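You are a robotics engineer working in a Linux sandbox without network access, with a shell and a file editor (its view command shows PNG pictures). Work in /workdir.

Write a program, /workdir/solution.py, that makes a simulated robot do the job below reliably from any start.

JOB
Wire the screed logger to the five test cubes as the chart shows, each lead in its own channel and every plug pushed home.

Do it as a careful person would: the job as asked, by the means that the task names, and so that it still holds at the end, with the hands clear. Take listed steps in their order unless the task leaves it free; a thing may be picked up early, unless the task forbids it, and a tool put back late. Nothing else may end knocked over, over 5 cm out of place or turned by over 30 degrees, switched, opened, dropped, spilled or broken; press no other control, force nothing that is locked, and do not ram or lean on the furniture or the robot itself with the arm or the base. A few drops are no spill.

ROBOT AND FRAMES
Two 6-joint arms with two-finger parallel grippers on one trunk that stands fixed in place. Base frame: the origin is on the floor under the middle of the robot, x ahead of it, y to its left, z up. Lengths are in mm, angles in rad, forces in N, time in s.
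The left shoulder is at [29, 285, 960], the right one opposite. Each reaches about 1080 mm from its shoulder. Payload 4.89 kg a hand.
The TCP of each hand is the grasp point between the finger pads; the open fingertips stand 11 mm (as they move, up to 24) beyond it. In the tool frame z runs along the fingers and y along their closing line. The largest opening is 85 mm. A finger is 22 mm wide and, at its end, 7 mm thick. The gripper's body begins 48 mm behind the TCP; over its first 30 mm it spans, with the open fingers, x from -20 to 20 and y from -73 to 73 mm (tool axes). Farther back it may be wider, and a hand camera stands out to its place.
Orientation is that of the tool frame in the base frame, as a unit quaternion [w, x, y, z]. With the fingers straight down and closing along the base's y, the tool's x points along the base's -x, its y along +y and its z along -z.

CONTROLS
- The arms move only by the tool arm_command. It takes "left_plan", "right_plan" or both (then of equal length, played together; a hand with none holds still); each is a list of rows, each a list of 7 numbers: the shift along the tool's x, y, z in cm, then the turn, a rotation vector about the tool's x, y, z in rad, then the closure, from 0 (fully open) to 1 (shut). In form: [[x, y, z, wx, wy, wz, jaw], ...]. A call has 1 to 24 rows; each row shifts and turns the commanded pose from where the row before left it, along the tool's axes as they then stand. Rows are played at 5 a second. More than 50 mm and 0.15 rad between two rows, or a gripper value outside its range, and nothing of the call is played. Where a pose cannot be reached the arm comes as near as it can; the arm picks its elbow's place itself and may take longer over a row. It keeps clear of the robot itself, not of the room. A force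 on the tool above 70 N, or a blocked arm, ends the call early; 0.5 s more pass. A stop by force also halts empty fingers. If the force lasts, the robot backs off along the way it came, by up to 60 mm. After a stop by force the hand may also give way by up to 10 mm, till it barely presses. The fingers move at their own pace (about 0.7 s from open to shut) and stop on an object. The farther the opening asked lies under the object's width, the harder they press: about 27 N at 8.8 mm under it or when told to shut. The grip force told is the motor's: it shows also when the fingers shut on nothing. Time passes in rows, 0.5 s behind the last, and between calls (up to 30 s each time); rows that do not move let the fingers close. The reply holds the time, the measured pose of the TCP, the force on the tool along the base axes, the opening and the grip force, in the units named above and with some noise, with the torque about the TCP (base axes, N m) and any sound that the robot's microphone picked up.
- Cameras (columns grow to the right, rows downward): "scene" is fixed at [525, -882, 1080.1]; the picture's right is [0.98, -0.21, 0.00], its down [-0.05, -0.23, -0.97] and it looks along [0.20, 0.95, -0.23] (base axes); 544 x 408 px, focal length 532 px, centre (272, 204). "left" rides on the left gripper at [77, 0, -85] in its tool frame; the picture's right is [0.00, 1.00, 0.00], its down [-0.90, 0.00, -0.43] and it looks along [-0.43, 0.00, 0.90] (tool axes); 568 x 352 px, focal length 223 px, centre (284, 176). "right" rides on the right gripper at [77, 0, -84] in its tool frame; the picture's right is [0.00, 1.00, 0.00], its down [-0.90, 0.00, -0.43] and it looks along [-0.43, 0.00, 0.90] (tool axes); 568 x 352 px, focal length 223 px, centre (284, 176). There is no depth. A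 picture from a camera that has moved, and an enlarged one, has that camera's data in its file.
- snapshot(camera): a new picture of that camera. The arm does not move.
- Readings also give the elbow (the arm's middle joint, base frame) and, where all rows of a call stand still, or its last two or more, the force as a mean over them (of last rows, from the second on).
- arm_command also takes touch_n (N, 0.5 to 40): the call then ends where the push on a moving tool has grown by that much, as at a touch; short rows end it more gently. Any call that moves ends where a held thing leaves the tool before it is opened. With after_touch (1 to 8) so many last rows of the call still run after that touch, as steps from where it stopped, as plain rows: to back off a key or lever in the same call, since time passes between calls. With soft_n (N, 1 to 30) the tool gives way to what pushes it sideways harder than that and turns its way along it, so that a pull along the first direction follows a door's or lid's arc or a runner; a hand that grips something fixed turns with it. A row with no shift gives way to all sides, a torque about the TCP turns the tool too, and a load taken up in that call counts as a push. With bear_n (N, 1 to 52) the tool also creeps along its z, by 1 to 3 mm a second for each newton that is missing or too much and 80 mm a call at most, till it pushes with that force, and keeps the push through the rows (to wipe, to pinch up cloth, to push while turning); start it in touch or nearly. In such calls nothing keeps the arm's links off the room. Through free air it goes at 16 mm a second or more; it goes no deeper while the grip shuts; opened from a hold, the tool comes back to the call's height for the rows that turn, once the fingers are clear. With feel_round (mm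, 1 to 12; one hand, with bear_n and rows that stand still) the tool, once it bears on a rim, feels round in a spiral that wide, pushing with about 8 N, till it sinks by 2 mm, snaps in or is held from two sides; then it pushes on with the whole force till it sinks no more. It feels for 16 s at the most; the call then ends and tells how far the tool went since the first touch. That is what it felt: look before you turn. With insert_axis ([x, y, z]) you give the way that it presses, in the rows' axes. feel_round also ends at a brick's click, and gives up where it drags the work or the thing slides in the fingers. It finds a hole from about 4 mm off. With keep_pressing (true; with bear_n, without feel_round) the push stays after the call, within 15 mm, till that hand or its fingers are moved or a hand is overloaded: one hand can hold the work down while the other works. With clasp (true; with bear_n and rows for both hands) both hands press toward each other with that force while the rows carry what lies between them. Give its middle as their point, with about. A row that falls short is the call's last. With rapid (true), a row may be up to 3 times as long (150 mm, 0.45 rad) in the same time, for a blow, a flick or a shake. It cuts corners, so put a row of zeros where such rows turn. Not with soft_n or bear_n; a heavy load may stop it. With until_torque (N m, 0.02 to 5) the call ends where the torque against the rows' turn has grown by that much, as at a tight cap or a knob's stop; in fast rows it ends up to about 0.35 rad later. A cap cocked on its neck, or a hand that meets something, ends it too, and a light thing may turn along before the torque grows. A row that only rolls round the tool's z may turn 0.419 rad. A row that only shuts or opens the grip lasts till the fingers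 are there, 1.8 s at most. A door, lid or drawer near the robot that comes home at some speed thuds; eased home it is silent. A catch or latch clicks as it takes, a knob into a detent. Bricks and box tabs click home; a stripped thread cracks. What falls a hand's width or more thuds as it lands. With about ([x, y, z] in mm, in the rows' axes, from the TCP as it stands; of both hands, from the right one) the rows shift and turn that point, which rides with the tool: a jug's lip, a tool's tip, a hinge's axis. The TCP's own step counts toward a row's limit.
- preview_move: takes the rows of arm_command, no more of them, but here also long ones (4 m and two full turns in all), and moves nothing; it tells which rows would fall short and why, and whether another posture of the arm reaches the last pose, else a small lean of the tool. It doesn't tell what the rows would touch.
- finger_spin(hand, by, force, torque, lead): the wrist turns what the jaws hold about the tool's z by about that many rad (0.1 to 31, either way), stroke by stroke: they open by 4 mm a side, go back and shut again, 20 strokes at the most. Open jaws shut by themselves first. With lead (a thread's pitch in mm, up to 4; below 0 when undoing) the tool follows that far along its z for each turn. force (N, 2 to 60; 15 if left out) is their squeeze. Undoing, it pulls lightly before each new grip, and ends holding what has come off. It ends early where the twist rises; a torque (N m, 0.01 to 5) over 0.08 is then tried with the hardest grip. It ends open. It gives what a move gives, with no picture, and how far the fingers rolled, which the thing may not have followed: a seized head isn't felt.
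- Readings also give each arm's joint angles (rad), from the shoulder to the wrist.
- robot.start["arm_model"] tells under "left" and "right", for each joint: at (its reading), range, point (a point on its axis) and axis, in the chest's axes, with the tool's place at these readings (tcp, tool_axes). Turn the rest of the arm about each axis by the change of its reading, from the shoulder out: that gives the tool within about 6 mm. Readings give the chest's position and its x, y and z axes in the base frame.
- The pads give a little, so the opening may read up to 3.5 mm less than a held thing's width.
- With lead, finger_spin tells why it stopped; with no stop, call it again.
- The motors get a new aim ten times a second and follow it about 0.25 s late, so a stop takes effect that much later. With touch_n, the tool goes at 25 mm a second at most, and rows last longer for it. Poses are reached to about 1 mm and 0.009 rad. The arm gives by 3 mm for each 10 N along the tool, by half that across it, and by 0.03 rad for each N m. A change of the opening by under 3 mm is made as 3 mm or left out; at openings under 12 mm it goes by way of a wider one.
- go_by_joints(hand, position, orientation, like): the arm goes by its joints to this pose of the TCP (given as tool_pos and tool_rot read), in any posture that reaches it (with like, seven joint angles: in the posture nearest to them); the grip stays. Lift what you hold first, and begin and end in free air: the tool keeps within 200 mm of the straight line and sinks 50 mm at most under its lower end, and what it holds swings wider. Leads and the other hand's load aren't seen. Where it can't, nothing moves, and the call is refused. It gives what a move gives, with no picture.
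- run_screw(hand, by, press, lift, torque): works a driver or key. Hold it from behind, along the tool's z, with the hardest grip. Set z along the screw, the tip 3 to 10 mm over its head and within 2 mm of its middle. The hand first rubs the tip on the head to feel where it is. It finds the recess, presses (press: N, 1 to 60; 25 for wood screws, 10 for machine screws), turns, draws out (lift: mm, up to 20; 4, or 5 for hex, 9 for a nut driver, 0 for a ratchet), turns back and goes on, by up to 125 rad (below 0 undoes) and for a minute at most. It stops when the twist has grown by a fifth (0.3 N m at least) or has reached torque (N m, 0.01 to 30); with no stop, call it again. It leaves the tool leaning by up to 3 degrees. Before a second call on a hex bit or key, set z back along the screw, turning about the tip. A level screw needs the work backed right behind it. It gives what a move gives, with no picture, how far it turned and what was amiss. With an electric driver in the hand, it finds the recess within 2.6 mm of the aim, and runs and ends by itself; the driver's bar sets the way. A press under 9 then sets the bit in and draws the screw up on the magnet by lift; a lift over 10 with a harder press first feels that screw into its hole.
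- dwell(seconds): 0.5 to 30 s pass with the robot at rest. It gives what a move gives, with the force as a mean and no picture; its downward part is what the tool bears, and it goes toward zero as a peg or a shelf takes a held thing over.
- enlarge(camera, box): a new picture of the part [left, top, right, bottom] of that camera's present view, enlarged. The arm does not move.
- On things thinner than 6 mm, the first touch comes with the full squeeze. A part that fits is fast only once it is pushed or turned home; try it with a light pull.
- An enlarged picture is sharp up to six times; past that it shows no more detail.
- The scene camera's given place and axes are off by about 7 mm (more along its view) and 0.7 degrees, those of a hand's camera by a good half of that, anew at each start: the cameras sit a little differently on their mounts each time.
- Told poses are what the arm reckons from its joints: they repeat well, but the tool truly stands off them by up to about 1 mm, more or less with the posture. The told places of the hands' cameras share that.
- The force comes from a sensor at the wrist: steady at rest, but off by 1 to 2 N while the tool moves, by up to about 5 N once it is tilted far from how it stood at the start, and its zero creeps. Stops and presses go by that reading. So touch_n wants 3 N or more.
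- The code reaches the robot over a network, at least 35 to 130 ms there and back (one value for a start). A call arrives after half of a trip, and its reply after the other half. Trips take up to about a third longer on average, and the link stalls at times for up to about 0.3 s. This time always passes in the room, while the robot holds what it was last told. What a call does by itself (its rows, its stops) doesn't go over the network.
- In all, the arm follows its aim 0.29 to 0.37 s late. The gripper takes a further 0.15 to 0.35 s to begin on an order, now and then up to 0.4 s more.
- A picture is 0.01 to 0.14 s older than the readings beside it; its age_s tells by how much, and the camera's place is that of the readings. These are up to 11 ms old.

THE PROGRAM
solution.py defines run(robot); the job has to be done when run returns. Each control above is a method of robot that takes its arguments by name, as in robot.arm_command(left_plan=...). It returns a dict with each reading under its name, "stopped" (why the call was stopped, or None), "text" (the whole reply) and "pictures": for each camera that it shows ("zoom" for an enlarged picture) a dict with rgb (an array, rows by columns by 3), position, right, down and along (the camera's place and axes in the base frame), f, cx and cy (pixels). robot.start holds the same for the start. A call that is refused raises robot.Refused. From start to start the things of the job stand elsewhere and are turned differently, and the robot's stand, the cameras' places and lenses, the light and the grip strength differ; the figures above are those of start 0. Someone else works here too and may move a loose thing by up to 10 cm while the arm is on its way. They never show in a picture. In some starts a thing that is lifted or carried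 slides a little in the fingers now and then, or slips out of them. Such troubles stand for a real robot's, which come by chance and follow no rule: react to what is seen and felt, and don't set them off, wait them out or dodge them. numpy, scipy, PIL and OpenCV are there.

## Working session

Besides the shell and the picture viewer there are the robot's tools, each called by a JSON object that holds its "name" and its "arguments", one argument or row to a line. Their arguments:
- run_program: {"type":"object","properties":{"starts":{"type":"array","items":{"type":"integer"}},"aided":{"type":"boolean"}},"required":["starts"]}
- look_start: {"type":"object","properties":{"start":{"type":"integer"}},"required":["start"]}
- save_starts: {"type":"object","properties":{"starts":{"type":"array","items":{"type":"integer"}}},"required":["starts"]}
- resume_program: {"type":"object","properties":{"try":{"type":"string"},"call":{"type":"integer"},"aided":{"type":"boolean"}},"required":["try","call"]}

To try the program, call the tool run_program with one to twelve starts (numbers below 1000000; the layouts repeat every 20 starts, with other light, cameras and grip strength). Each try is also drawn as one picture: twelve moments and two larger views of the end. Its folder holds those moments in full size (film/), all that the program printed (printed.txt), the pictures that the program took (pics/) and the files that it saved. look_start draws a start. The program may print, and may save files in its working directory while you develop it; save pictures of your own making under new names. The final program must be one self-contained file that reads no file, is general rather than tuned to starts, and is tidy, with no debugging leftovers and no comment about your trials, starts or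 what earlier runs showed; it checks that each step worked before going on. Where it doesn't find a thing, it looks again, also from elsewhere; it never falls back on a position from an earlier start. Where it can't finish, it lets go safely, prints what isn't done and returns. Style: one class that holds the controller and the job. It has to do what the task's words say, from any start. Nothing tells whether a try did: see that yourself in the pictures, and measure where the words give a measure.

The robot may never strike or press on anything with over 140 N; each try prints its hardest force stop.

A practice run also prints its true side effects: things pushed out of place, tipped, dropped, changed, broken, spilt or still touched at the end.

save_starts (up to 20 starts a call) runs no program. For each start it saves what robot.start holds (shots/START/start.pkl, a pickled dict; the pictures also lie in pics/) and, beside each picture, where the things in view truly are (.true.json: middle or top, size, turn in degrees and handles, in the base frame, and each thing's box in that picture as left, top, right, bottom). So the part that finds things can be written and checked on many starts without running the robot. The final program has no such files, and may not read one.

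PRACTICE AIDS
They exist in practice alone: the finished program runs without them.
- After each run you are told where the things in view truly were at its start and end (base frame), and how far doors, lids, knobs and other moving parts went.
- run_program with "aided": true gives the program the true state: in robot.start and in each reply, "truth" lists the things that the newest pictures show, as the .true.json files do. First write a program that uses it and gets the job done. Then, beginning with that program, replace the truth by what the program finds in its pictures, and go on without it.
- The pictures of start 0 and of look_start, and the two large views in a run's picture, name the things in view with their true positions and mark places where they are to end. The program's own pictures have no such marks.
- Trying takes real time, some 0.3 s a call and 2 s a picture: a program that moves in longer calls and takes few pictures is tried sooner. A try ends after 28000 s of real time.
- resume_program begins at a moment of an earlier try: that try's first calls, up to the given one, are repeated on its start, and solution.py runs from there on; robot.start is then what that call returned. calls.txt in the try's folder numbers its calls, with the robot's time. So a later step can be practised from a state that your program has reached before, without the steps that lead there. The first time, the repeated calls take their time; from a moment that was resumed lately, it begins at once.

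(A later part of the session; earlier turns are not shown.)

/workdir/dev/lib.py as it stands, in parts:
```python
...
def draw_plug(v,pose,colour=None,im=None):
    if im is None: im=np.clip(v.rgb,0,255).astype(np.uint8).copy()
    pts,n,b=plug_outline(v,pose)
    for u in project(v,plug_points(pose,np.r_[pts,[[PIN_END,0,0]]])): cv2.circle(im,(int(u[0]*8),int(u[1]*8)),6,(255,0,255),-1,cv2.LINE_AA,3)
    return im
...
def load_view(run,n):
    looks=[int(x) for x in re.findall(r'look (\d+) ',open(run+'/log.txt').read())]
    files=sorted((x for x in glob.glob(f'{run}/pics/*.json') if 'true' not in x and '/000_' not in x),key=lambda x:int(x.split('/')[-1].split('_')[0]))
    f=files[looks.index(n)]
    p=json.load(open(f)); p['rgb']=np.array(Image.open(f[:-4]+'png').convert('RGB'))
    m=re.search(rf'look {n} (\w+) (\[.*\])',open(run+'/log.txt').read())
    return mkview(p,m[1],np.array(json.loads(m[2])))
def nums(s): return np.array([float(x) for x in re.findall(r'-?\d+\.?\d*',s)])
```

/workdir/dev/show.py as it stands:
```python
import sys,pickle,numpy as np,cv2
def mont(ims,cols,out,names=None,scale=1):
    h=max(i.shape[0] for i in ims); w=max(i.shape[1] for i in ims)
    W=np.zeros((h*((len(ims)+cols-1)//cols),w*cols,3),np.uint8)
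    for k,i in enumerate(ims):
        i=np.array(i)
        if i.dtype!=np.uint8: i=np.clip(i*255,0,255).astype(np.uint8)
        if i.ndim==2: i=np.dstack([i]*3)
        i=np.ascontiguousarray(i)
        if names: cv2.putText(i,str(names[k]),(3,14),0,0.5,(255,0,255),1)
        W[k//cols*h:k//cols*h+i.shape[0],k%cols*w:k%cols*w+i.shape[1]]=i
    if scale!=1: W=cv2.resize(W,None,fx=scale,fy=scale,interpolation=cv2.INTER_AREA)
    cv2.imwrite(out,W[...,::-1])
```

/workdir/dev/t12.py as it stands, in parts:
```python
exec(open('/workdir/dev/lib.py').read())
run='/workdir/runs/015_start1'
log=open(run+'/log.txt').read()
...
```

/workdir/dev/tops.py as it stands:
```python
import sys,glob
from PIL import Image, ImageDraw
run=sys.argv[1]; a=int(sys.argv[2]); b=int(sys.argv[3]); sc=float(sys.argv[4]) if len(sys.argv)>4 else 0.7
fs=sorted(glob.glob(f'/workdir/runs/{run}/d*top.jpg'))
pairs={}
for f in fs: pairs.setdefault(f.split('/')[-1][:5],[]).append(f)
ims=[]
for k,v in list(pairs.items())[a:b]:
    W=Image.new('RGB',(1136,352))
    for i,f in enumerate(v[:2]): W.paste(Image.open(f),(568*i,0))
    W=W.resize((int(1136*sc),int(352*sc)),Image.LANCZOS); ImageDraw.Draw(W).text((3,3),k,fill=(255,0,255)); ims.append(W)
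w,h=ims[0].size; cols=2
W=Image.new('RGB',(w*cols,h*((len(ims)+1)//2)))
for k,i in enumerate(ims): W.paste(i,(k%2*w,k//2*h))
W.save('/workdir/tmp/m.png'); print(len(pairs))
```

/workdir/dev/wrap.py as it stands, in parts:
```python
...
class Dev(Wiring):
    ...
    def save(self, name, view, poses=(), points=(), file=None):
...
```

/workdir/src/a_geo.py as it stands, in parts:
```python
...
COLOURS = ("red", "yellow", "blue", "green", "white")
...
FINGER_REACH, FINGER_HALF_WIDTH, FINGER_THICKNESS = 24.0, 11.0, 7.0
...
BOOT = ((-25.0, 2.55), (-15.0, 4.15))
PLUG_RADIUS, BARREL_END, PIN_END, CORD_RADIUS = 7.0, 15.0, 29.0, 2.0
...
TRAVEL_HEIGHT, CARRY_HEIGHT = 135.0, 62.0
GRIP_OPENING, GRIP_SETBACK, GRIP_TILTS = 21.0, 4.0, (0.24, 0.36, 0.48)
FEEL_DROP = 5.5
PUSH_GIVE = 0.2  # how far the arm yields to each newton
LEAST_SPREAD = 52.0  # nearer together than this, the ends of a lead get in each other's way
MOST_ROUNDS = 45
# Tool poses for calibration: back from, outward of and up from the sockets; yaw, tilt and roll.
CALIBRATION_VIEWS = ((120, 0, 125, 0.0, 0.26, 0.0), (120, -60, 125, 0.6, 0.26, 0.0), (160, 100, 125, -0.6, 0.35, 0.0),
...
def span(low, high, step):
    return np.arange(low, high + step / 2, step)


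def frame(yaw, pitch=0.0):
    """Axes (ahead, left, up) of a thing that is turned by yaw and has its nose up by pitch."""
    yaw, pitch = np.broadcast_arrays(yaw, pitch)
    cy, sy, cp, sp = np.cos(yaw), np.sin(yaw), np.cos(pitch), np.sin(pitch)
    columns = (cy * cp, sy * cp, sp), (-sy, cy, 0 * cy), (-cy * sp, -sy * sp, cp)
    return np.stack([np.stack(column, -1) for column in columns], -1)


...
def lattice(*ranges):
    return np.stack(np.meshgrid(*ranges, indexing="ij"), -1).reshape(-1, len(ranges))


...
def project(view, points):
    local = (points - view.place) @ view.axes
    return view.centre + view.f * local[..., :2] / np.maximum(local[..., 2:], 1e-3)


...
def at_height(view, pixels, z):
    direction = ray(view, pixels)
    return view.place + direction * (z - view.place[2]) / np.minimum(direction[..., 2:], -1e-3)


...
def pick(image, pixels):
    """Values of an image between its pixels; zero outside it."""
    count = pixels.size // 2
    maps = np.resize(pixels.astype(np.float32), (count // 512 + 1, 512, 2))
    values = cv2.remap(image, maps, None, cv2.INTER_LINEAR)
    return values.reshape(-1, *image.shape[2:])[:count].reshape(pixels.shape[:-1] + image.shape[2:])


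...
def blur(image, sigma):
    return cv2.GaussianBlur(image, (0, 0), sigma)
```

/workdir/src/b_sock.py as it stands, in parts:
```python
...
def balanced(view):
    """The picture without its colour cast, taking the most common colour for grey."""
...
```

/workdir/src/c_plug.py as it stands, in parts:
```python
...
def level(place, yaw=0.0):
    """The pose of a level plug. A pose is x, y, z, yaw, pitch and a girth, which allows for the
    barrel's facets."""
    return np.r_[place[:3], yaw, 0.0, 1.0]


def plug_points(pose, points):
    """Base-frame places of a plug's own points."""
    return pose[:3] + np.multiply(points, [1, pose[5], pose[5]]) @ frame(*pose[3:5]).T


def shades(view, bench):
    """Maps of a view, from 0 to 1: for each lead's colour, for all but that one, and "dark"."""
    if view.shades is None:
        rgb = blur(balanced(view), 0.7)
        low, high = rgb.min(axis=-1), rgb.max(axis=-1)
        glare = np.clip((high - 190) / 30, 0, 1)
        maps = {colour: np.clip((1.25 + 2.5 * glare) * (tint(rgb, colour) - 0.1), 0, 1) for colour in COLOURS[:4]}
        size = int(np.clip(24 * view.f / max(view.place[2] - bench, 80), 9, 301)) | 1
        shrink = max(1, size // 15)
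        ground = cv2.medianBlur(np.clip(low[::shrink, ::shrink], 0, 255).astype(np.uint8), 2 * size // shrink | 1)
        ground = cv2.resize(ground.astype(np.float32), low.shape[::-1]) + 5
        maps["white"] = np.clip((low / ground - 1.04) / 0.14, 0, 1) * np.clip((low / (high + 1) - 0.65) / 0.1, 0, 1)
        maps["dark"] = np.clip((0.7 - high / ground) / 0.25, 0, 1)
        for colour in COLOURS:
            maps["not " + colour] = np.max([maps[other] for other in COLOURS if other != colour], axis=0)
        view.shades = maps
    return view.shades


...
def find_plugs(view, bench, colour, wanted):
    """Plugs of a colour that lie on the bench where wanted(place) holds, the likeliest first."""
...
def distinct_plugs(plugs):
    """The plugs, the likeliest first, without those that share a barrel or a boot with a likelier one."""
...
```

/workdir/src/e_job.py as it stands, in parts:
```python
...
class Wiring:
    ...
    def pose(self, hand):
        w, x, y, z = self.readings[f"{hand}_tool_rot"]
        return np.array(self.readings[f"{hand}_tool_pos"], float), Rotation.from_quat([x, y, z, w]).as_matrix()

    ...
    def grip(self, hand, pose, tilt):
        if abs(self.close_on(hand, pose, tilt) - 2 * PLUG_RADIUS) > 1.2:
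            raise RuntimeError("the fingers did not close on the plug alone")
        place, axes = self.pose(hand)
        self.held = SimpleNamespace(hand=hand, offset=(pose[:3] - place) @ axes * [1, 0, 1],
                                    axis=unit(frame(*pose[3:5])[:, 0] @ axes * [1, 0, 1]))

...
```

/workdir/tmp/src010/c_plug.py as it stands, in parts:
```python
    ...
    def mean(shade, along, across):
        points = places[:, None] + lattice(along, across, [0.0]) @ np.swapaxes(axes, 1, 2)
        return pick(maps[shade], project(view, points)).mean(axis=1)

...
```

View /workdir/tmp/m.png

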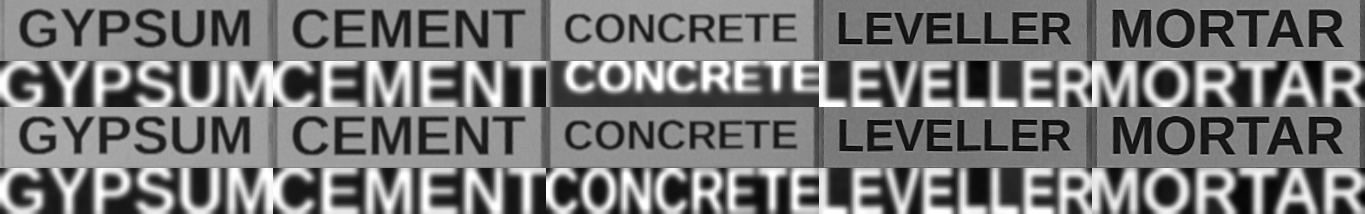

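```bash
cd /workdir && grep -h "SETBACK" runs/0{07,08,09,10,13,14,15}*/log.txt | sed 's/.*SETBACK //' | sed -E 's/(red|blue|green|white|yellow)/C/' | sort | uniq -c | sort -rn; for r in runs/010* runs/015*; do grep '^\[' $r/log.txt | grep -B2 "did not get down\|plug alone" | cut -c1-150 | grep -v "^--" | sed "s|^|${r:5} |" | head -12; done | head -70
```

```text
     67 C the yellow plug is not where it was seen
     29 C no hand reaches both the plug and its socket
     28 Setback: a cord lies at the C plug.
     25 C the fingers met something over the plug
     14 C the fingers did not get down beside the plug
      9 Setback: the fingers did not get down.
      9 Setback: the C cord is nowhere free to be gripped.
      7 Setback: the C plug did not snap in.
      6 Setback: the lead is caught.
      6 Not done: the C lead is not home in its channel.
      4 C the red plug is not where it was seen
      3 Setback: the C plug is not where it was seen.
      3 C the green plug is not where it was seen
      3 C the fingers did not close on the plug alone
      2 Not done: the C lead is not home in its cube.
      1 Setback: the chart could not be read.
      1 C the white plug is not where it was seen
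      1 C the pin did not go in
      1 C the blue plug is not where it was seen
010_start2 [270 t457] plug [ 786.4 -257.1  748.6] [-17.3   1.8] 1.02 met 0.80 clutter 0.02 true [ 786.1 -255.4  747.   -17.    90. ]
010_start2 [275 t467] grip miss(tool) [-0.6  0.8 -4.7] op 2.90 force 25.10
010_start2 [275 t467] SETBACK blue the fingers did not close on the plug alone
010_start4 [360 t644] plug [792.3 155.  747.5] [79.7  1.2] 1.01 met 0.85 clutter 0.14 true [791.6 156.  747.   79.   90. ]
010_start4 [364 t652] grip miss(tool) [ 0.  -0.3 -7.2] op 21.30 force 1.40
010_start4 [364 t652] SETBACK yellow the fingers did not get down beside the plug
010_start4 [393 t695] plug [789.6 159.9 746.3] [83.4  3. ] 1.01 met 0.81 clutter 0.12 true [788.8 161.  747.   83.   90. ]
010_start4 [397 t703] grip miss(tool) [-0.4 -0.1 -8.5] op 21.70 force 1.00
010_start4 [397 t703] SETBACK yellow the fingers did not get down beside the plug
010_start4 [426 t747] plug [787.5 163.5 746.9] [87.4  1.8] 1.01 met 0.83 clutter 0.11 true [786.9 164.  747.   87.   90. ]
010_start4 [430 t755] grip miss(tool) [-0.2 -0.3 -9.4] op 20.60 force 0.60
010_start4 [430 t755] SETBACK yellow the fingers did not get down beside the plug
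010_start4 [445 t782] plug [787.7 164.6 747.8] [88.6  1.4] 1.01 met 0.84 clutter 0.09 true [786.9 166.  747.   88.   90. ]
010_start4 [449 t791] grip miss(tool) [ 0.1 -0.5 -7.8] op 21.70 force 0.80
010_start4 [449 t791] SETBACK yellow the fingers did not get down beside the plug
010_start5 [254 t414] plug [ 751.  -188.7  748.8] [-31.1   1.4] 1.01 met 0.89 clutter 0.05 true [ 751.3 -189.   747.   -31.    90. ]
010_start5 [258 t421] grip miss(tool) [-0.6  0.1 -9.5] op 20.80 force 0.60
010_start5 [258 t421] SETBACK blue the fingers did not get down beside the plug
010_start5 [335 t559] plug [ 752.  -188.4  748.9] [-32.6   1.4] 1.01 met 0.91 clutter 0.03 true [ 752.3 -187.9  747.   -32.    90. ]
010_start5 [339 t566] grip miss(tool) [-0.5 -0.2 -9.2] op 21.20 force 0.90
010_start5 [339 t566] SETBACK blue the fingers did not get down beside the plug
010_start9 [408 t710] plug [782.5  94.3 754.2] [-83.4 -22.7] 1.01 met 0.58 clutter 0.48 true [782.2  95.  752.  -96.   67. ]
010_start9 [412 t723] grip miss(tool) [ 0.1 -0.4 -1. ] op 3.60 force 12.10
010_start9 [412 t723] SETBACK red the fingers did not close on the plug alone
010_start9 [465 t824] plug [819.9 127.9 755.5] [166.1 -25.2] 1.01 met 0.56 clutter 0.46 true [820.7 127.  755.  150.   59. ]
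010_start9 [469 t832] grip miss(tool) [  0.5  -4.3 -12.6] op 21.20 force 0.10
010_start9 [469 t832] SETBACK red the fingers did not get down beside the plug
010_start9 [486 t863] plug [822.1 128.6 755.2] [167.6 -26. ] 1.00 met 0.66 clutter 0.52 true [822.7 128.  755.  151.   60. ]
010_start9 [491 t875] grip miss(tool) [ -0.   -6.2 -12.2] op 20.30 force 0.10
010_start9 [491 t875] SETBACK red the fingers did not get down beside the plug
010_start9 [524 t933] plug [824.8 127.9 760.9] [167.8 -28.1] 0.97 met 0.65 clutter 0.51 true [824.8 127.1 755.  152.   60. ]
010_start9 [528 t943] grip miss(tool) [ -1.2  -5.3 -13.8] op 21.20 force 0.10
010_start9 [528 t943] SETBACK red the fingers did not get down beside the plug
015_start1 [388 t652] plug blue [ 726.9 -300.3  745.7] [-5.1  1. ] 1.01 met 0.76 clutter 0.03 true [ 727.  -300.8  747.    -5.    90. ]
015_start1 [392 t660] grip miss(tool) [ 0.2 -0.5 -6.7] op 21.10 force 0.00
015_start1 [392 t660] SETBACK Setback: the fingers did not get down.
015_start1 [694 t1211] plug white [ 641.4 -257.6  746.1] [-66.6  -2.5] 1.02 met 0.80 clutter 0.35 true [ 642.2 -257.2  748.   -67.    86. ]
015_start1 [698 t1218] grip miss(tool) [ -0.2   0.4 -12.7] op 21.60 force 0.00
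015_start1 [698 t1218] SETBACK Setback: the fingers did not get down.
015_start1 [814 t1404] plug white [ 641.7 -257.5  746.4] [-67.5  -2.3] 1.01 met 0.85 clutter 0.35 true [ 642.3 -257.1  748.   -68.    86. ]
015_start1 [818 t1412] grip miss(tool) [  0.2   0.5 -12.4] op 20.80 force 0.00
015_start1 [818 t1412] SETBACK Setback: the fingers did not get down.
015_start1 [833 t1436] plug blue [ 631.1 -269.5  746.3] [-64.5   0.7] 1.01 met 0.60 clutter 0.49 true [ 632.1 -269.2  747.   -64.    90. ]
015_start1 [837 t1443] grip miss(tool) [ -0.5  -0.2 -15. ] op 21.10 force 0.00
015_start1 [837 t1443] SETBACK Setback: the fingers did not get down.
015_start3 [633 t1161] hand right 0.24 [862.1 -41.  774.6] 0.00 -> [881.3 -41.  774.6]
015_start3 [638 t1172] grip miss(tool) [-0.   0.1 -7.9] op 21.60 force 0.10
015_start3 [638 t1172] SETBACK Setback: the fingers did not get down.
015_start3 [713 t1321] hand right 0.24 [863.4  -2.8 774.5] 0.00 -> [881.4  -2.8 774.5]
015_start3 [718 t1330] grip miss(tool) [ -0.3   0.2 -16.6] op 20.90 force 0.10
015_start3 [718 t1330] SETBACK Setback: the fingers did not get down.grep: runs/007*/log.txt: No such file or directory
grep: runs/008*/log.txt: No such file or directory
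grep: runs/013*/log.txt: No such file or directory
grep: runs/014*/log.txt: No such file or directory
```

```bash
cd /workdir && cp -r src tmp/src015 && cat > src/d_cord.py <<'P'
# ---------------------------------------------------------------- room for the fingers

def obstacles(view, bench, face, plug, others, along, across):
    """A map in a plug's own axes of what lies around it or on it: cords count 1, firmer things more."""
    points = plug_points(level(plug.pose, plug.pose[3]), lattice(along, across, [-2.0]))
    points = points.reshape(len(along), len(across), 3)
    maps, pixels = shades(view, bench), project(view, points)
    body = np.abs(across) < np.interp(along, [-26, -25, -17, -16, 16, 17, 31, 32], [0, 4, 5.5, 8, 8, 4, 4, 0])[:, None]
    own_cord = np.abs(across) < np.interp(along, [-60, -25, -24], [10, 4, 0])[:, None]
    white = pick(maps["white"], pixels) * ~body
    things = {colour: white if colour == "white" else pick(maps[colour], pixels) for colour in COLOURS}
    things[plug.colour] = things[plug.colour] * ~(body | own_cord)
    things = np.clip(1.5 * np.max(list(things.values()), axis=0), 0, 1).astype(np.float32)
    barrels = cv2.morphologyEx(things, cv2.MORPH_OPEN, cv2.getStructuringElement(cv2.MORPH_ELLIPSE, (19, 19)))
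    weights = things * (1 + 2 * body) + 3 * barrels + 10 * (points[..., 0] > face - 3)
    for other in others:
        local = (points - other.pose[:3]) @ frame(other.pose[3])
        near = np.hypot(local[..., 0] - np.clip(local[..., 0], BOOT[0][0], PIN_END - 2), local[..., 1]) < 3
        weights = np.maximum(weights, 2 * near)
    return blur(weights.astype(np.float32), 1.5)


def best_grip(view, bench, face, plug, others, snags):
    """The grip on a plug that has most room: where along it, how far aside and how wide."""
    along, across = span(-50, 45, 0.5), span(-24, 24, 0.5)
    weights, grips = obstacles(view, bench, face, plug, others, along, across), []
    for station, radius, cost in GRIP_STATIONS:
        profile = weights[np.abs(along - station) < FINGER_HALF_WIDTH + 1].mean(axis=0)
        gaps = []
        for side in (1, -1):
            crowd, gap = min((profile[(side * across >= 0) & (side * across < radius + gap + FINGER_THICKNESS + 0.5)].sum()
                              / 16 - 0.01 * (gap - 3.5), gap) for gap in (1.3, 2.3, 3.5))
            cost += crowd
            gaps.append(gap)
        centre = plug_points(plug.pose, [station, 0, 0])
        cost += 0.3 * sum(np.linalg.norm(centre - snag) < 6 for snag in snags)
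        grips.append(SimpleNamespace(station=station, radius=radius, cost=cost, centre=centre,
                                     aside=(gaps[0] - gaps[1]) / 2, opening=max(2 * radius + sum(gaps), 12.0)))
    return min(grips, key=lambda grip: grip.cost)


def clutter(view, bench, pose, colour):
    """The share of the bench around a pose that the leads of other colours take up."""
    points = plug_points(pose, lattice(span(-25, 25, 2), span(-20, 20, 2), [-2.0]))
    return float(pick(shades(view, bench)["not " + colour], project(view, points)).mean())


def cord_shape(one, other):
    """About where a slack cord lies between two plugs that point ahead."""
    gap = other[1] - one[1]
    reach, splay = max(200 - 0.4 * abs(gap), 60), np.clip(1.5 * (205 - abs(gap)), 0, 135) * np.sign(gap)
    ends = np.array([one[:2], other[:2]])
    first, last = ends + [BOOT[0][0], 0]
    t = np.linspace(0, 1, 60)[:, None]
    curve = ((1 - t) ** 3 * first + 3 * (1 - t) ** 2 * t * (first - [reach, splay])
             + 3 * (1 - t) * t ** 2 * (last - [reach, -splay]) + t ** 3 * last)
    return np.r_[curve, ends]


def cover(cord, pose, reach=31.0):
    """How likely a cord of that shape is to lie in the way of a grip on a plug, from 0 to 1."""
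    barrel = plug_points(pose, [[-10, 0, 0], [0, 0, 0], [10, 0, 0]])[:, None, :2]
    return float(np.clip((reach - np.linalg.norm(barrel - cord, axis=-1).min()) / 18, 0, 1))
P
python - <<'P'
import re
f='/workdir/src/a_geo.py'; s=open(f).read()
s=s.replace('''GRIP_OPENING, GRIP_SETBACK, GRIP_TILTS = 21.0, 4.0, (0.24, 0.36, 0.48)
''','''GRIP_OPENING, GRIP_SETBACK, GRIP_TILTS = 21.0, 4.0, (0.24, 0.36, 0.48)
# Places along a plug where it can be gripped, with its radius there and a handicap.
# Only the first two serve to push it home; the others serve to move it into the open.
GRIP_STATIONS = ((-GRIP_SETBACK, 7.0, 0.0), (-8.0, 7.0, 0.02), (-14.0, 7.0, 0.15), (-20.0, 7.0, 0.17), (4.0, 7.0, 0.15),
                 (12.0, 7.0, 0.17), (19.0, 7.0, 0.2), (-28.0, 4.2, 0.17), (-34.0, 3.0, 0.25), (31.0, 2.0, 0.25))
''')
open(f,'w').write(s)
P
cat > dev/t13.py <<'P'
# grip planner on saved close-ups: python dev/t13.py run:call ...
exec(open('/workdir/dev/lib.py').read())
ims=[]
for run in sys.argv[1:]:
    run,*calls=run.split(':'); run='/workdir/runs/'+run
    log=open(run+'/log.txt').read()
    face,bench=map(float,re.findall(r'cal face (\S+) bench (\S+)',log)[-1])
    for m in re.finditer(r'\[(\d+) t\d+\] plug (\w+) (\[.*?\]) (\[.*?\]) \S+ met \S+ clutter (\S+)',log):
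        n=int(m[1])
        if calls and str(n) not in calls or not calls and float(m[5])<0.03: continue
        looks=[int(x) for x in re.findall(r'look (\d+) ',log) if int(x)<=n]
        k=looks[-2] if looks[-1]-looks[-2]<=2 else looks[-1]
        v=load_view(run,k); pose=np.r_[nums(m[3]),np.radians(nums(m[4])),1]
        plug=SimpleNamespace(pose=pose,colour=m[2])
        others=[p for c in COLOURS for p in find_plugs(v,bench,c,lambda q:np.linalg.norm(q-pose[:3])>10 and q[0]<face-8) if p.score>.6 and np.linalg.norm(p.pose[:3]-pose[:3])>10]
        g=best_grip(v,bench,face,plug,others,[])
        along,across=span(-50,45,.5),span(-24,24,.5)
        w=obstacles(v,bench,face,plug,others,along,across)
        pts=plug_points(level(pose,pose[3]),lattice(along,across,[-2.])).reshape(len(along),len(across),3)
        im=np.clip(pick(v.rgb,project(v,pts)),0,255).astype(np.uint8).copy()
        wi=cv2.applyColorMap(np.clip(w*60,0,255).astype(np.uint8),cv2.COLORMAP_HOT)[...,::-1].copy()
        for I in (im,wi):
            for sd in (1,-1):
                e=g.aside+sd*g.opening/2
                cv2.rectangle(I,(int((e+24)*2),int((g.station-11+50)*2)),(int((e+sd*7+24)*2),int((g.station+11+50)*2)),(0,255,255),1)
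        I=np.hstack([im[::-1,::-1],wi[::-1,::-1]]).copy()
        cv2.putText(I,f'{run[-7:]}:{n} {g.station:.0f} {g.cost:.2f}',(2,12),0,0.42,(255,0,255),1,cv2.LINE_AA); ims.append(I)
c=8
while len(ims)%c: ims.append(ims[0]*0)
cv2.imwrite('/workdir/tmp/m.png',np.vstack([np.hstack(ims[i:i+c]) for i in range(0,len(ims),c)])[...,::-1]); print(len(ims))
P
python dev/t13.py 015_start1 015_start3 015_start5 015_start8 015_start9 015_start10 015_start11 015_start12
```

```text
48
```

View /workdir/tmp/m.png

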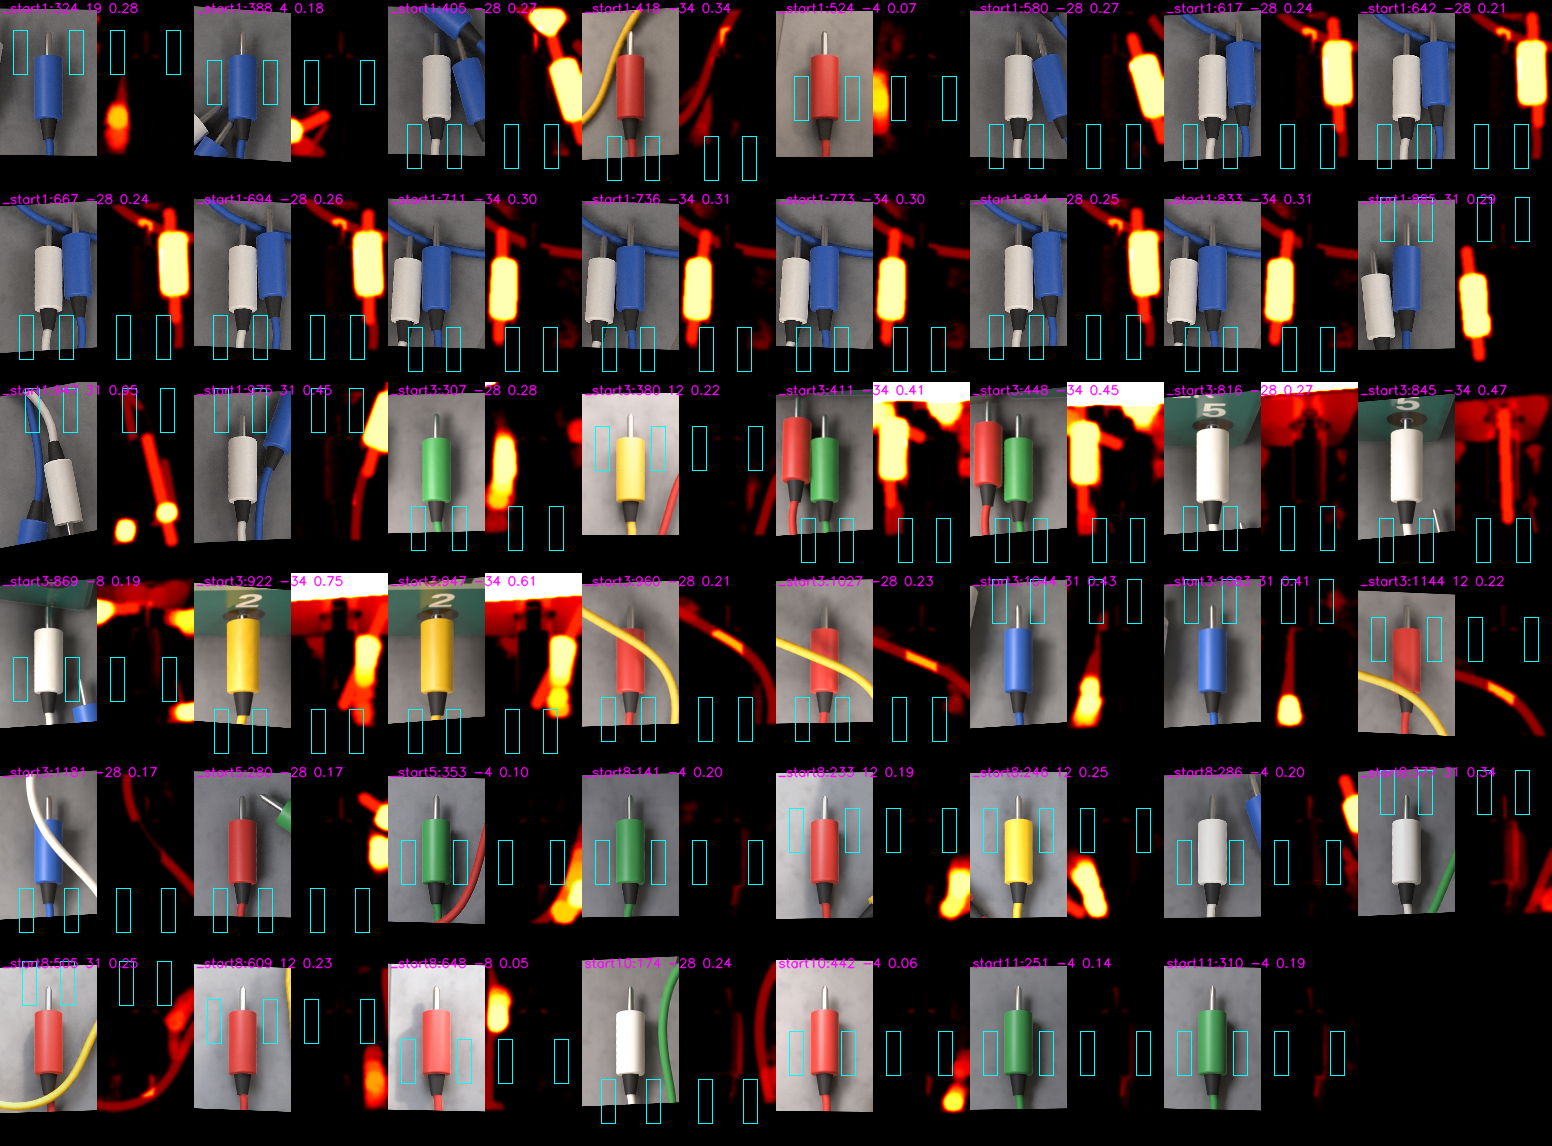

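```bash
cd /workdir && cat dev/t10.py | head -40; cat > dev/t14.py <<'P'
exec(open('/workdir/dev/lib.py').read())
import os
rows=[]
for run in sorted(glob.glob('/workdir/runs/01[05]_*')):
    log=open(run+'/log.txt').read()
    tops=sorted(set(int(os.path.basename(f)[1:5]) for f in glob.glob(run+'/d*top.jpg')))[:6:2]
    looks=[int(x) for x in re.findall(r'look (\d+) ',log)]
    files=sorted((x for x in glob.glob(f'{run}/pics/*.json') if 'true' not in x and '/000_' not in x),key=lambda x:int(x.split('/')[-1].split('_')[0]))
    for t in tops:
        for k in [x for x in looks if x<=t][-2:]:
            try: v=load_view(run,k)
            except Exception as e: continue
            found=[p for p in find_plugs(v,740,'white',lambda q:q[0]<830) if p.score>.8]
            low=blur(balanced(v),.7).min(-1)
            for p in found:
                b=pick(low,project(v,plug_points(p.pose,lattice(span(-10,10,5),[-4.2,0,4.2],[0.])))).reshape(5,3).mean(0)
                g=np.median(pick(low,project(v,plug_points(p.pose,lattice(span(-30,30,5),[-30,-25,-20,20,25,30],[-7.])))))
                c=pick(low,project(v,plug_points(p.pose,lattice([-29.],span(-4,4,1),[-1.])))).max()
                rows.append([g,*np.sort(b),c])
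r=np.array(sorted(rows)); print(len(r)); print(r[::max(1,len(r)//40)].round(0)); print(r[-6:].round(0))
P
python dev/t14.py
```

```text
from lib import *
R=[]; ims=[]
for run in sorted(glob.glob('/workdir/runs/010_*')):
    L=open(run+'/log.txt').read().splitlines(); seen=set()
    c=[l for l in L if 'cal face' in l][0]; face,bench,y0=nums(c.split('face')[1])[:3]
    ys=y0+np.array([295,215,135,-137,-220,76,38,0,-38,-76]); cols=[{c[0]:c for c in COLOURS}[k] for k in 'rygwbrybgw']
    for i,l in enumerate(L):
        if '] state' in l:
            st=l.split()[3]
            if st in seen: continue
            seen.add(st)
            looks=[int(x.split()[1]) for x in L[:i] if x.startswith('   look')][-8:]
            V=[v for v in (load_view(run,n) for n in looks) if abs(v.place[2]-bench-335)<10][-2:]
            for col in COLOURS:
                free=sum(s=='e' and c==col for s,c in zip(st,cols))
                if not free: continue
                F=[]
                for v in V:
                    I=[at_height(v,project(v,np.array([face-15,y,bench+35])),bench+7) for y,s,c in zip(ys,st,cols) if c==col and s!='e']
                    for p in find_plugs(v,bench,col,lambda p:p[0]<face-8 and all(np.linalg.norm(p-q)>24 for q in I)): p.v=v; F.append(p)
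                F=distinct_plugs(F); sc=[p.score for p in F]+[0,0,0]
                R.append((sc[free-1],sc[free]))
                if sc[free-1]<0.72 or sc[free]>0.45:
                    print(run[-6:],looks[-1],col,free,np.array(sc[:free+2]))
                    if F and len(ims)<12 and run[-1] in '489' and (sc[free-1]<0.66 or sc[free]>0.6):
                        v=F[min(free,len(F))-1].v; im=np.clip(v.rgb,0,255).astype(np.uint8).copy()
                        for p in F[:free+1]: draw_plug(v,p.pose,im=im)
                        ims.append(im[::-1,::-1])
print(len(R),np.percentile(R,[0,5,50,95,100],axis=0).T)
mont(ims,3,'/workdir/tmp/m.png')
45
[[ 42. 159. 173. 182.  96.]
 [ 43. 162. 183. 188.  88.]
 [ 90. 151. 202. 229. 209.]
 [ 94. 127. 175. 179. 177.]
 [ 94. 119. 172. 182. 166.]
 [ 97. 132. 176. 193. 180.]
 [ 99. 118. 174. 195. 165.]
 [ 99. 123. 179. 194. 166.]
 [100. 124. 173. 191. 180.]
 [102. 155. 190. 209. 199.]
 [107. 166. 202. 208. 200.]
 [108. 164. 207. 208. 201.]
 [109. 142. 198. 206. 204.]
 [115. 146. 189. 208. 187.]
 [115. 153. 195. 213. 202.]
 [118. 162. 216. 234. 213.]
 [120. 165. 221. 225. 221.]
 [123. 153. 229. 237. 209.]
 [125. 167. 224. 237. 208.]
 [125. 162. 210. 223. 221.]
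 [126. 174. 220. 226. 223.]
 [126. 159. 211. 228. 222.]
 [128. 159. 220. 237. 220.]
 [128. 170. 229. 237. 218.]
 [128. 158. 214. 221. 211.]
 [130. 158. 221. 229. 211.]
 [130. 157. 208. 232. 207.]
 [130. 167. 217. 227. 214.]
 [131. 171. 209. 237. 217.]
 [131. 157. 212. 225. 191.]
 [132. 156. 209. 226. 203.]
 [133. 160. 226. 235. 209.]
 [135. 187. 247. 250. 242.]
 [136. 160. 230. 235. 213.]
 [140. 176. 232. 246. 238.]
 [142. 190. 244. 248. 233.]
 [150. 180. 225. 247. 240.]
 [152. 204. 245. 248. 244.]
 [161. 194. 248. 248. 247.]
 [162. 198. 248. 248. 246.]
 [169. 206. 238. 248. 246.]
 [169. 209. 236. 248. 243.]
 [192. 222. 248. 251. 250.]
 [200. 233. 248. 251. 251.]
 [211. 243. 248. 251. 251.]]
[[162. 198. 248. 248. 246.]
 [169. 206. 238. 248. 246.]
 [169. 209. 236. 248. 243.]
 [192. 222. 248. 251. 250.]
 [200. 233. 248. 251. 251.]
 [211. 243. 248. 251. 251.]]
```

```bash
cd /workdir && cat > dev/t15.py <<'P'
# white detector on all overviews: weakest true and strongest false score
exec(open('/workdir/dev/lib.py').read())
import os
if not os.path.exists('/workdir/tmp/tops.pkl'):
    D=[]
    for run in sorted(glob.glob('/workdir/runs/01[05]_*')):
        L=open(run+'/log.txt').read().splitlines(); seen=set()
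        c=[l for l in L if 'cal face' in l][-1]; face,bench,y0=nums(c.split('face')[1])[:3]
        for i,l in enumerate(L):
            if '] state' in l:
                st=l.split()[3]
                if st in seen or 'p' in st or len(seen)>8: continue
                seen.add(st)
                looks=[int(x.split()[1]) for x in L[:i] if x.startswith('   look')][-8:]
                V=[v for v in (load_view(run,n) for n in looks) if abs(v.place[2]-bench-335)<10][-2:]
                for v in V: v.rgb=v.rgb.astype(np.uint8)
                D.append((run[-11:],looks[-1],face,bench,y0,st,V))
    pickle.dump(D,open('/workdir/tmp/tops.pkl','wb'))
D=pickle.load(open('/workdir/tmp/tops.pkl','rb')); R=[]; ims=[]
for run,n,face,bench,y0,st,V in D:
    ys=y0+np.array([295,215,135,-137,-220,76,38,0,-38,-76]); cols=[{c[0]:c for c in COLOURS}[k] for k in 'rygwbrybgw']
    for v in V: v.rgb=v.rgb.astype(np.float32)
    for col in sys.argv[1:]:
        free=sum(s=='e' and c==col for s,c in zip(st,cols))
        if not free: continue
        F=[]
        for v in V:
            I=[at_height(v,project(v,np.array([face-15,y,bench+35])),bench+7) for y,s,c in zip(ys,st,cols) if c==col and s!='e']
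            for p in find_plugs(v,bench,col,lambda p:p[0]<face-8 and all(np.linalg.norm(p-q)>24 for q in I)): p.v=v; F.append(p)
        F=distinct_plugs(F); sc=[p.score for p in F]+[0,0,0]
        R.append((sc[free-1],sc[free]))
        if sc[free-1]<0.72 or sc[free]>0.5:
            print(run,n,col,free,np.array(sc[:free+2]))
            if F and len(ims)<6:
                v=F[min(free,len(F))-1].v; im=np.clip(v.rgb,0,255).astype(np.uint8).copy()
                for p in F[:free+1]: draw_plug(v,p.pose,im=im)
                ims+= [im[::-1,::-1], np.repeat((v.shades[col]*255).astype(np.uint8)[::-1,::-1,None],3,2)]
    for v in V: v.rgb=v.shades=None
print(len(R),np.percentile(R,[0,5,50,95,100],axis=0).T)
if ims: mont(ims,4,'/workdir/tmp/m.png')
P
python dev/t15.py white | tail -25
python - <<'P'
f='/workdir/src/c_plug.py'; s=open(f).read()
old=s[s.index("        size = int(np.clip(24 * view.f"):s.index("        for colour in COLOURS:\n            maps[\"not \"")]
new='''        shrink = max(1, round(3 * view.f / max(view.place[2] - bench, 80)))
        ground = cv2.medianBlur(np.clip(high[::shrink, ::shrink], 0, 255).astype(np.uint8), 21)
        ground = cv2.resize(ground.astype(np.float32), low.shape[::-1]) + 1
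        rise = (low - ground) / np.clip(np.minimum(0.7 * ground, 252 - ground), 15, None)
        maps["white"] = np.clip((rise - 0.15) / 0.25, 0, 1) * np.clip((low / (high + 1) - 0.65) / 0.1, 0, 1)
        maps["dark"] = np.clip((0.7 - high / ground) / 0.25, 0, 1)
'''
open(f,'w').write(s.replace(old,new))
P
echo ---; python dev/t15.py white | tail -25
```

```text
/015_start1 484 white 1 [0.97 0.65 0.43]
/015_start1 517 white 1 [0.98 0.6  0.39]
/015_start1 551 white 1 [0.98 0.65 0.36]
/015_start1 878 white 1 [0.94 0.63 0.37]
015_start10 110 white 1 [0 0 0]
015_start10 144 white 1 [0.88 0.58 0.  ]
015_start10 244 white 1 [0.92 0.69 0.51]
015_start10 276 white 1 [0.92 0.72 0.53]
/015_start8 168 white 2 [1.   0.98 0.58 0.  ]
/015_start8 202 white 2 [0.99 0.97 0.58 0.  ]
/015_start8 337 white 2 [1.   0.99 0.54 0.  ]
48 [[0.   0.86 0.97 1.   1.  ]
 [0.   0.   0.   0.65 0.72]]
---
/010_start2 109 white 1 [0.92 0.79 0.  ]
/010_start3 108 white 1 [0.87 0.84 0.  ]
/010_start4 115 white 1 [0.99 0.96 0.  ]
015_start10 110 white 1 [0.95 0.89 0.44]
015_start10 144 white 1 [0.9  0.87 0.  ]
015_start10 276 white 1 [1.   0.91 0.  ]
015_start11 111 white 1 [0.92 0.8  0.  ]
/015_start3 110 white 1 [0.93 0.85 0.  ]
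48 [[0.75 0.78 0.93 1.   1.  ]
 [0.   0.   0.   0.88 0.96]]
```

View /workdir/tmp/m.png

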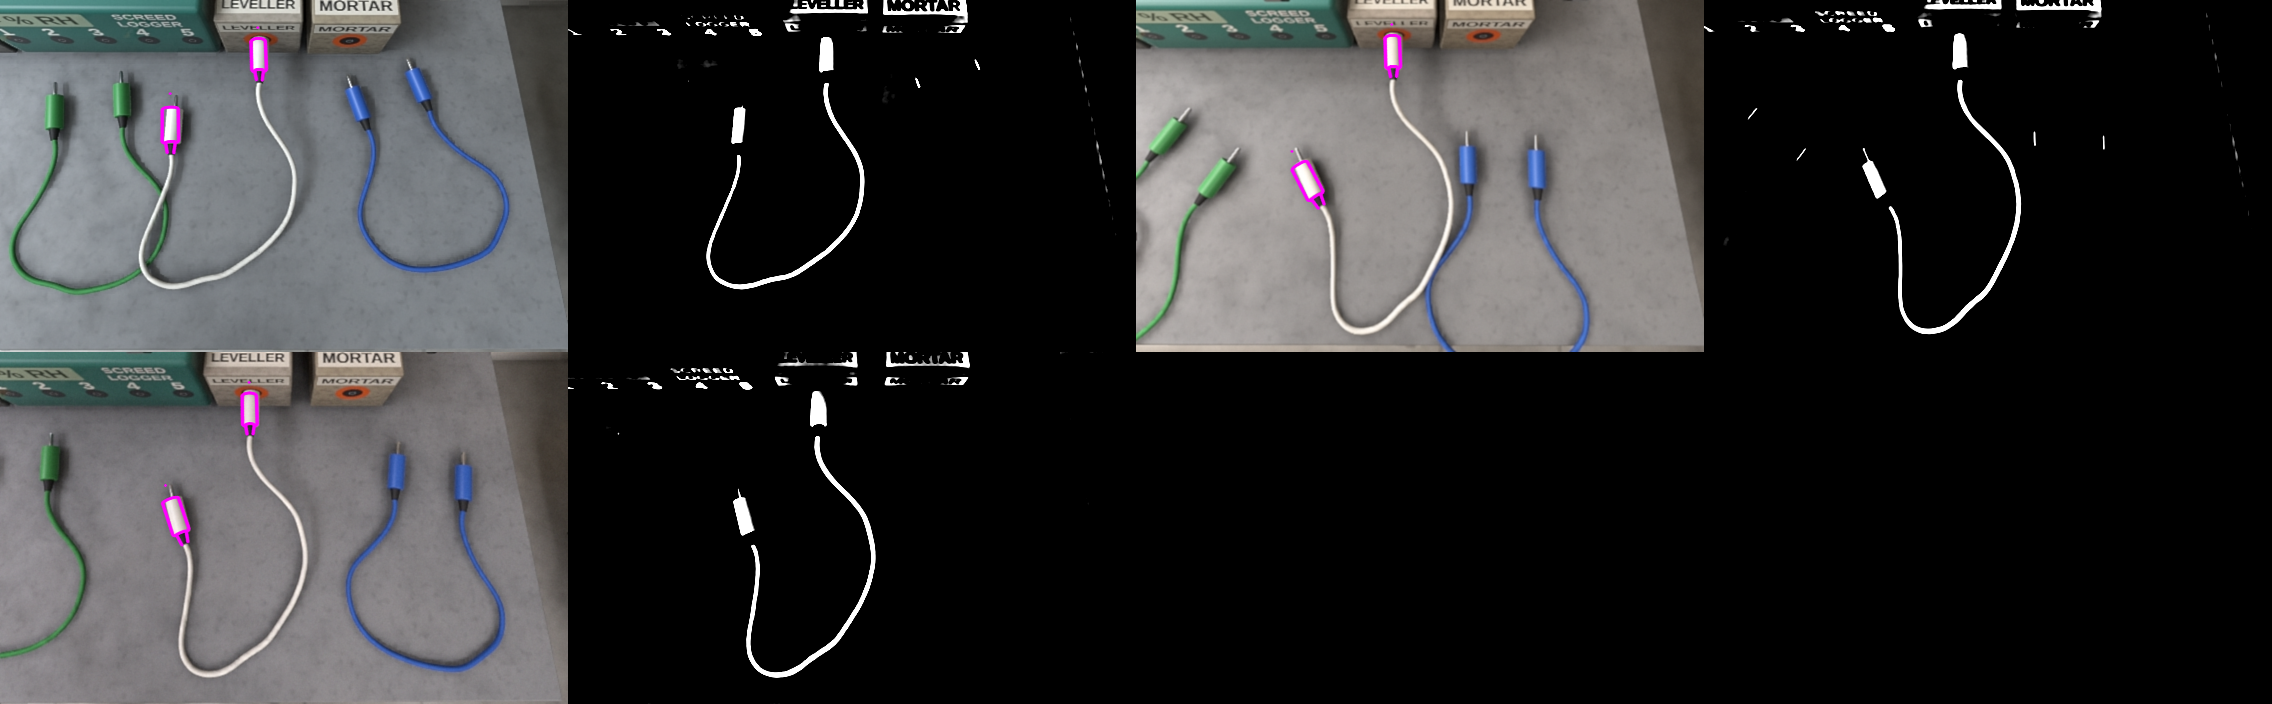

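```bash
cd /workdir && sed -i "s/face,bench,y0=nums(c.split('face')\[1\])\[:3\]/face,bench,_,y0=nums(c.split('face')[1])[:4]/" dev/t15.py && rm tmp/tops.pkl && python dev/t15.py white red yellow blue green | tail -32; python dev/t13.py 015_start1:324:388:405:418:524:617:711:975 015_start3:307:380:411:960:1027:1044:1144:1181 015_start5 015_start8 015_start9 015_start10 015_start11 015_start12
```

```text
/010_start2 171 red 1 [0.99 0.54 0.51]
/010_start3 234 yellow 2 [0.95 0.69 0.   0.  ]
/010_start4 307 blue 1 [0.71 0.   0.  ]
/010_start4 339 blue 1 [0.72 0.   0.  ]
015_start10 410 red 1 [1.   0.52 0.45]
015_start10 410 yellow 1 [1.   0.56 0.46]
015_start12 176 green 1 [0.98 0.97 0.  ]
015_start12 302 red 2 [1.   0.93 0.92 0.  ]
/015_start5 379 yellow 2 [1.   1.   0.51 0.  ]
/015_start5 413 red 1 [1.  0.6 0. ]
/015_start8 571 yellow 1 [1.   0.56 0.44]
499 [[0.69 0.81 0.98 1.   1.  ]
 [0.   0.   0.   0.43 0.97]]
32
```

View /workdir/tmp/m.png

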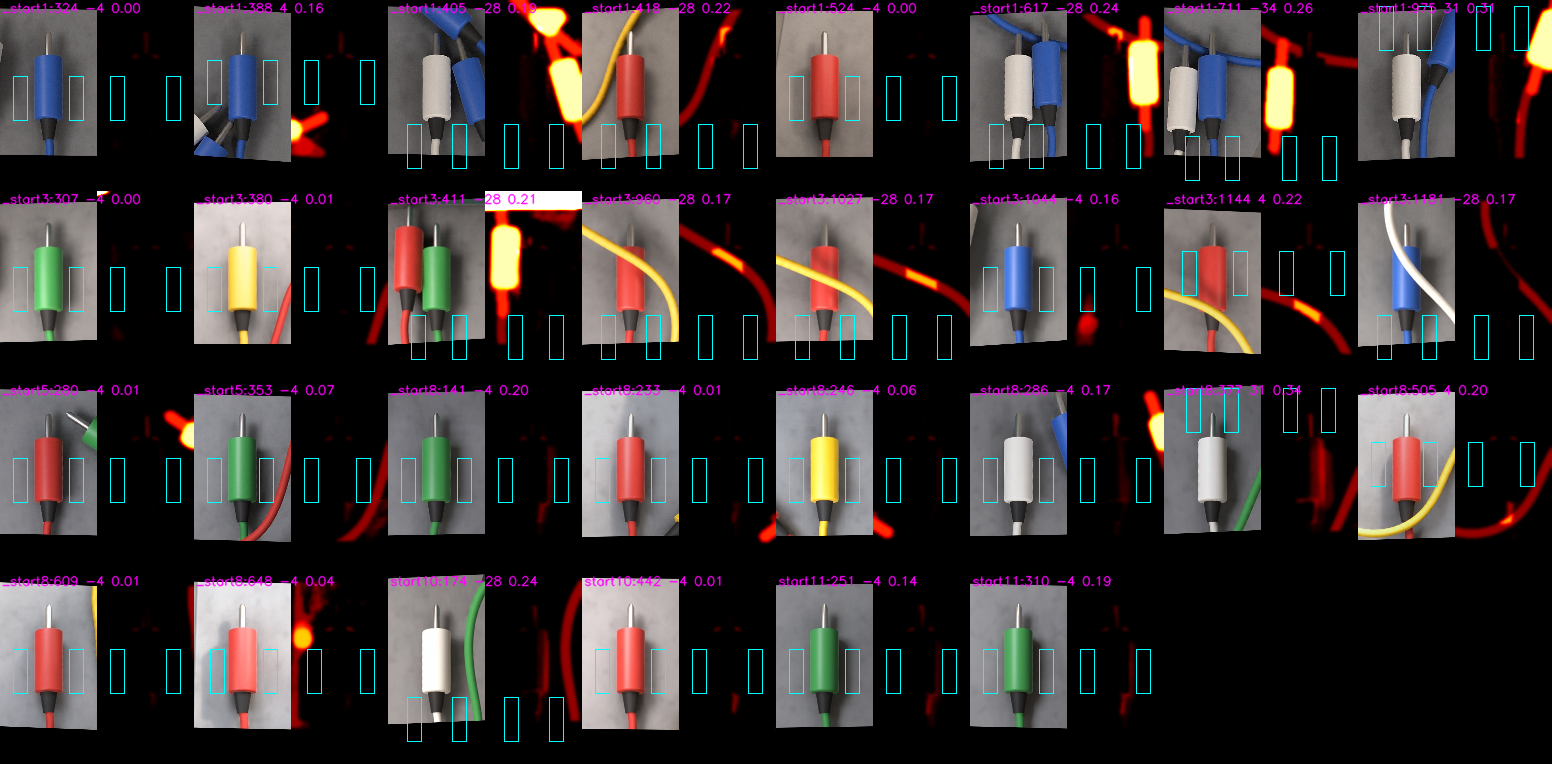

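```bash
cd /workdir && python - <<'P'
f='/workdir/src/d_cord.py'; s=open(f).read()
s=s.replace("np.clip(1.5 * np.max(list(things.values()), axis=0), 0, 1)","np.clip(3 * np.max(list(things.values()), axis=0) - 1.2, 0, 1)")
open(f,'w').write(s)
P
python dev/t13.py 015_start1:324:388:405:418:524:617:711:975 015_start3:307:380:411:960:1027:1044:1144:1181 015_start5 015_start8 015_start9 015_start10 015_start11 015_start12; cp tmp/m.png tmp/m1.png; ls runs/015_start12/*top.jpg | tr '\n' ' '; python dev/tops.py 015_start12 2 8 0.65; python - <<'P'
from PIL import Image
a=Image.open('/workdir/tmp/m1.png'); b=Image.open('/workdir/tmp/m.png')
W=Image.new('RGB',(max(a.width,b.width),a.height+b.height)); W.paste(a,(0,0)); W.paste(b,(0,a.height)); W.save('/workdir/tmp/m.png')
P
```

```text
32
runs/015_start12/d0078_Ltop.jpg runs/015_start12/d0078_Rtop.jpg runs/015_start12/d0111_Ltop.jpg runs/015_start12/d0111_Rtop.jpg runs/015_start12/d0144_Ltop.jpg runs/015_start12/d0144_Rtop.jpg runs/015_start12/d0177_Ltop.jpg runs/015_start12/d0177_Rtop.jpg runs/015_start12/d0211_Ltop.jpg runs/015_start12/d0211_Rtop.jpg runs/015_start12/d0244_Ltop.jpg runs/015_start12/d0244_Rtop.jpg runs/015_start12/d0270_Ltop.jpg runs/015_start12/d0270_Rtop.jpg runs/015_start12/d0303_Ltop.jpg runs/015_start12/d0303_Rtop.jpg runs/015_start12/d0336_Ltop.jpg runs/015_start12/d0336_Rtop.jpg runs/015_start12/d0361_Ltop.jpg runs/015_start12/d0361_Rtop.jpg runs/015_start12/d0395_Ltop.jpg runs/015_start12/d0395_Rtop.jpg runs/015_start12/d0428_Ltop.jpg runs/015_start12/d0428_Rtop.jpg runs/015_start12/d0462_Ltop.jpg runs/015_start12/d0462_Rtop.jpg 13
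```

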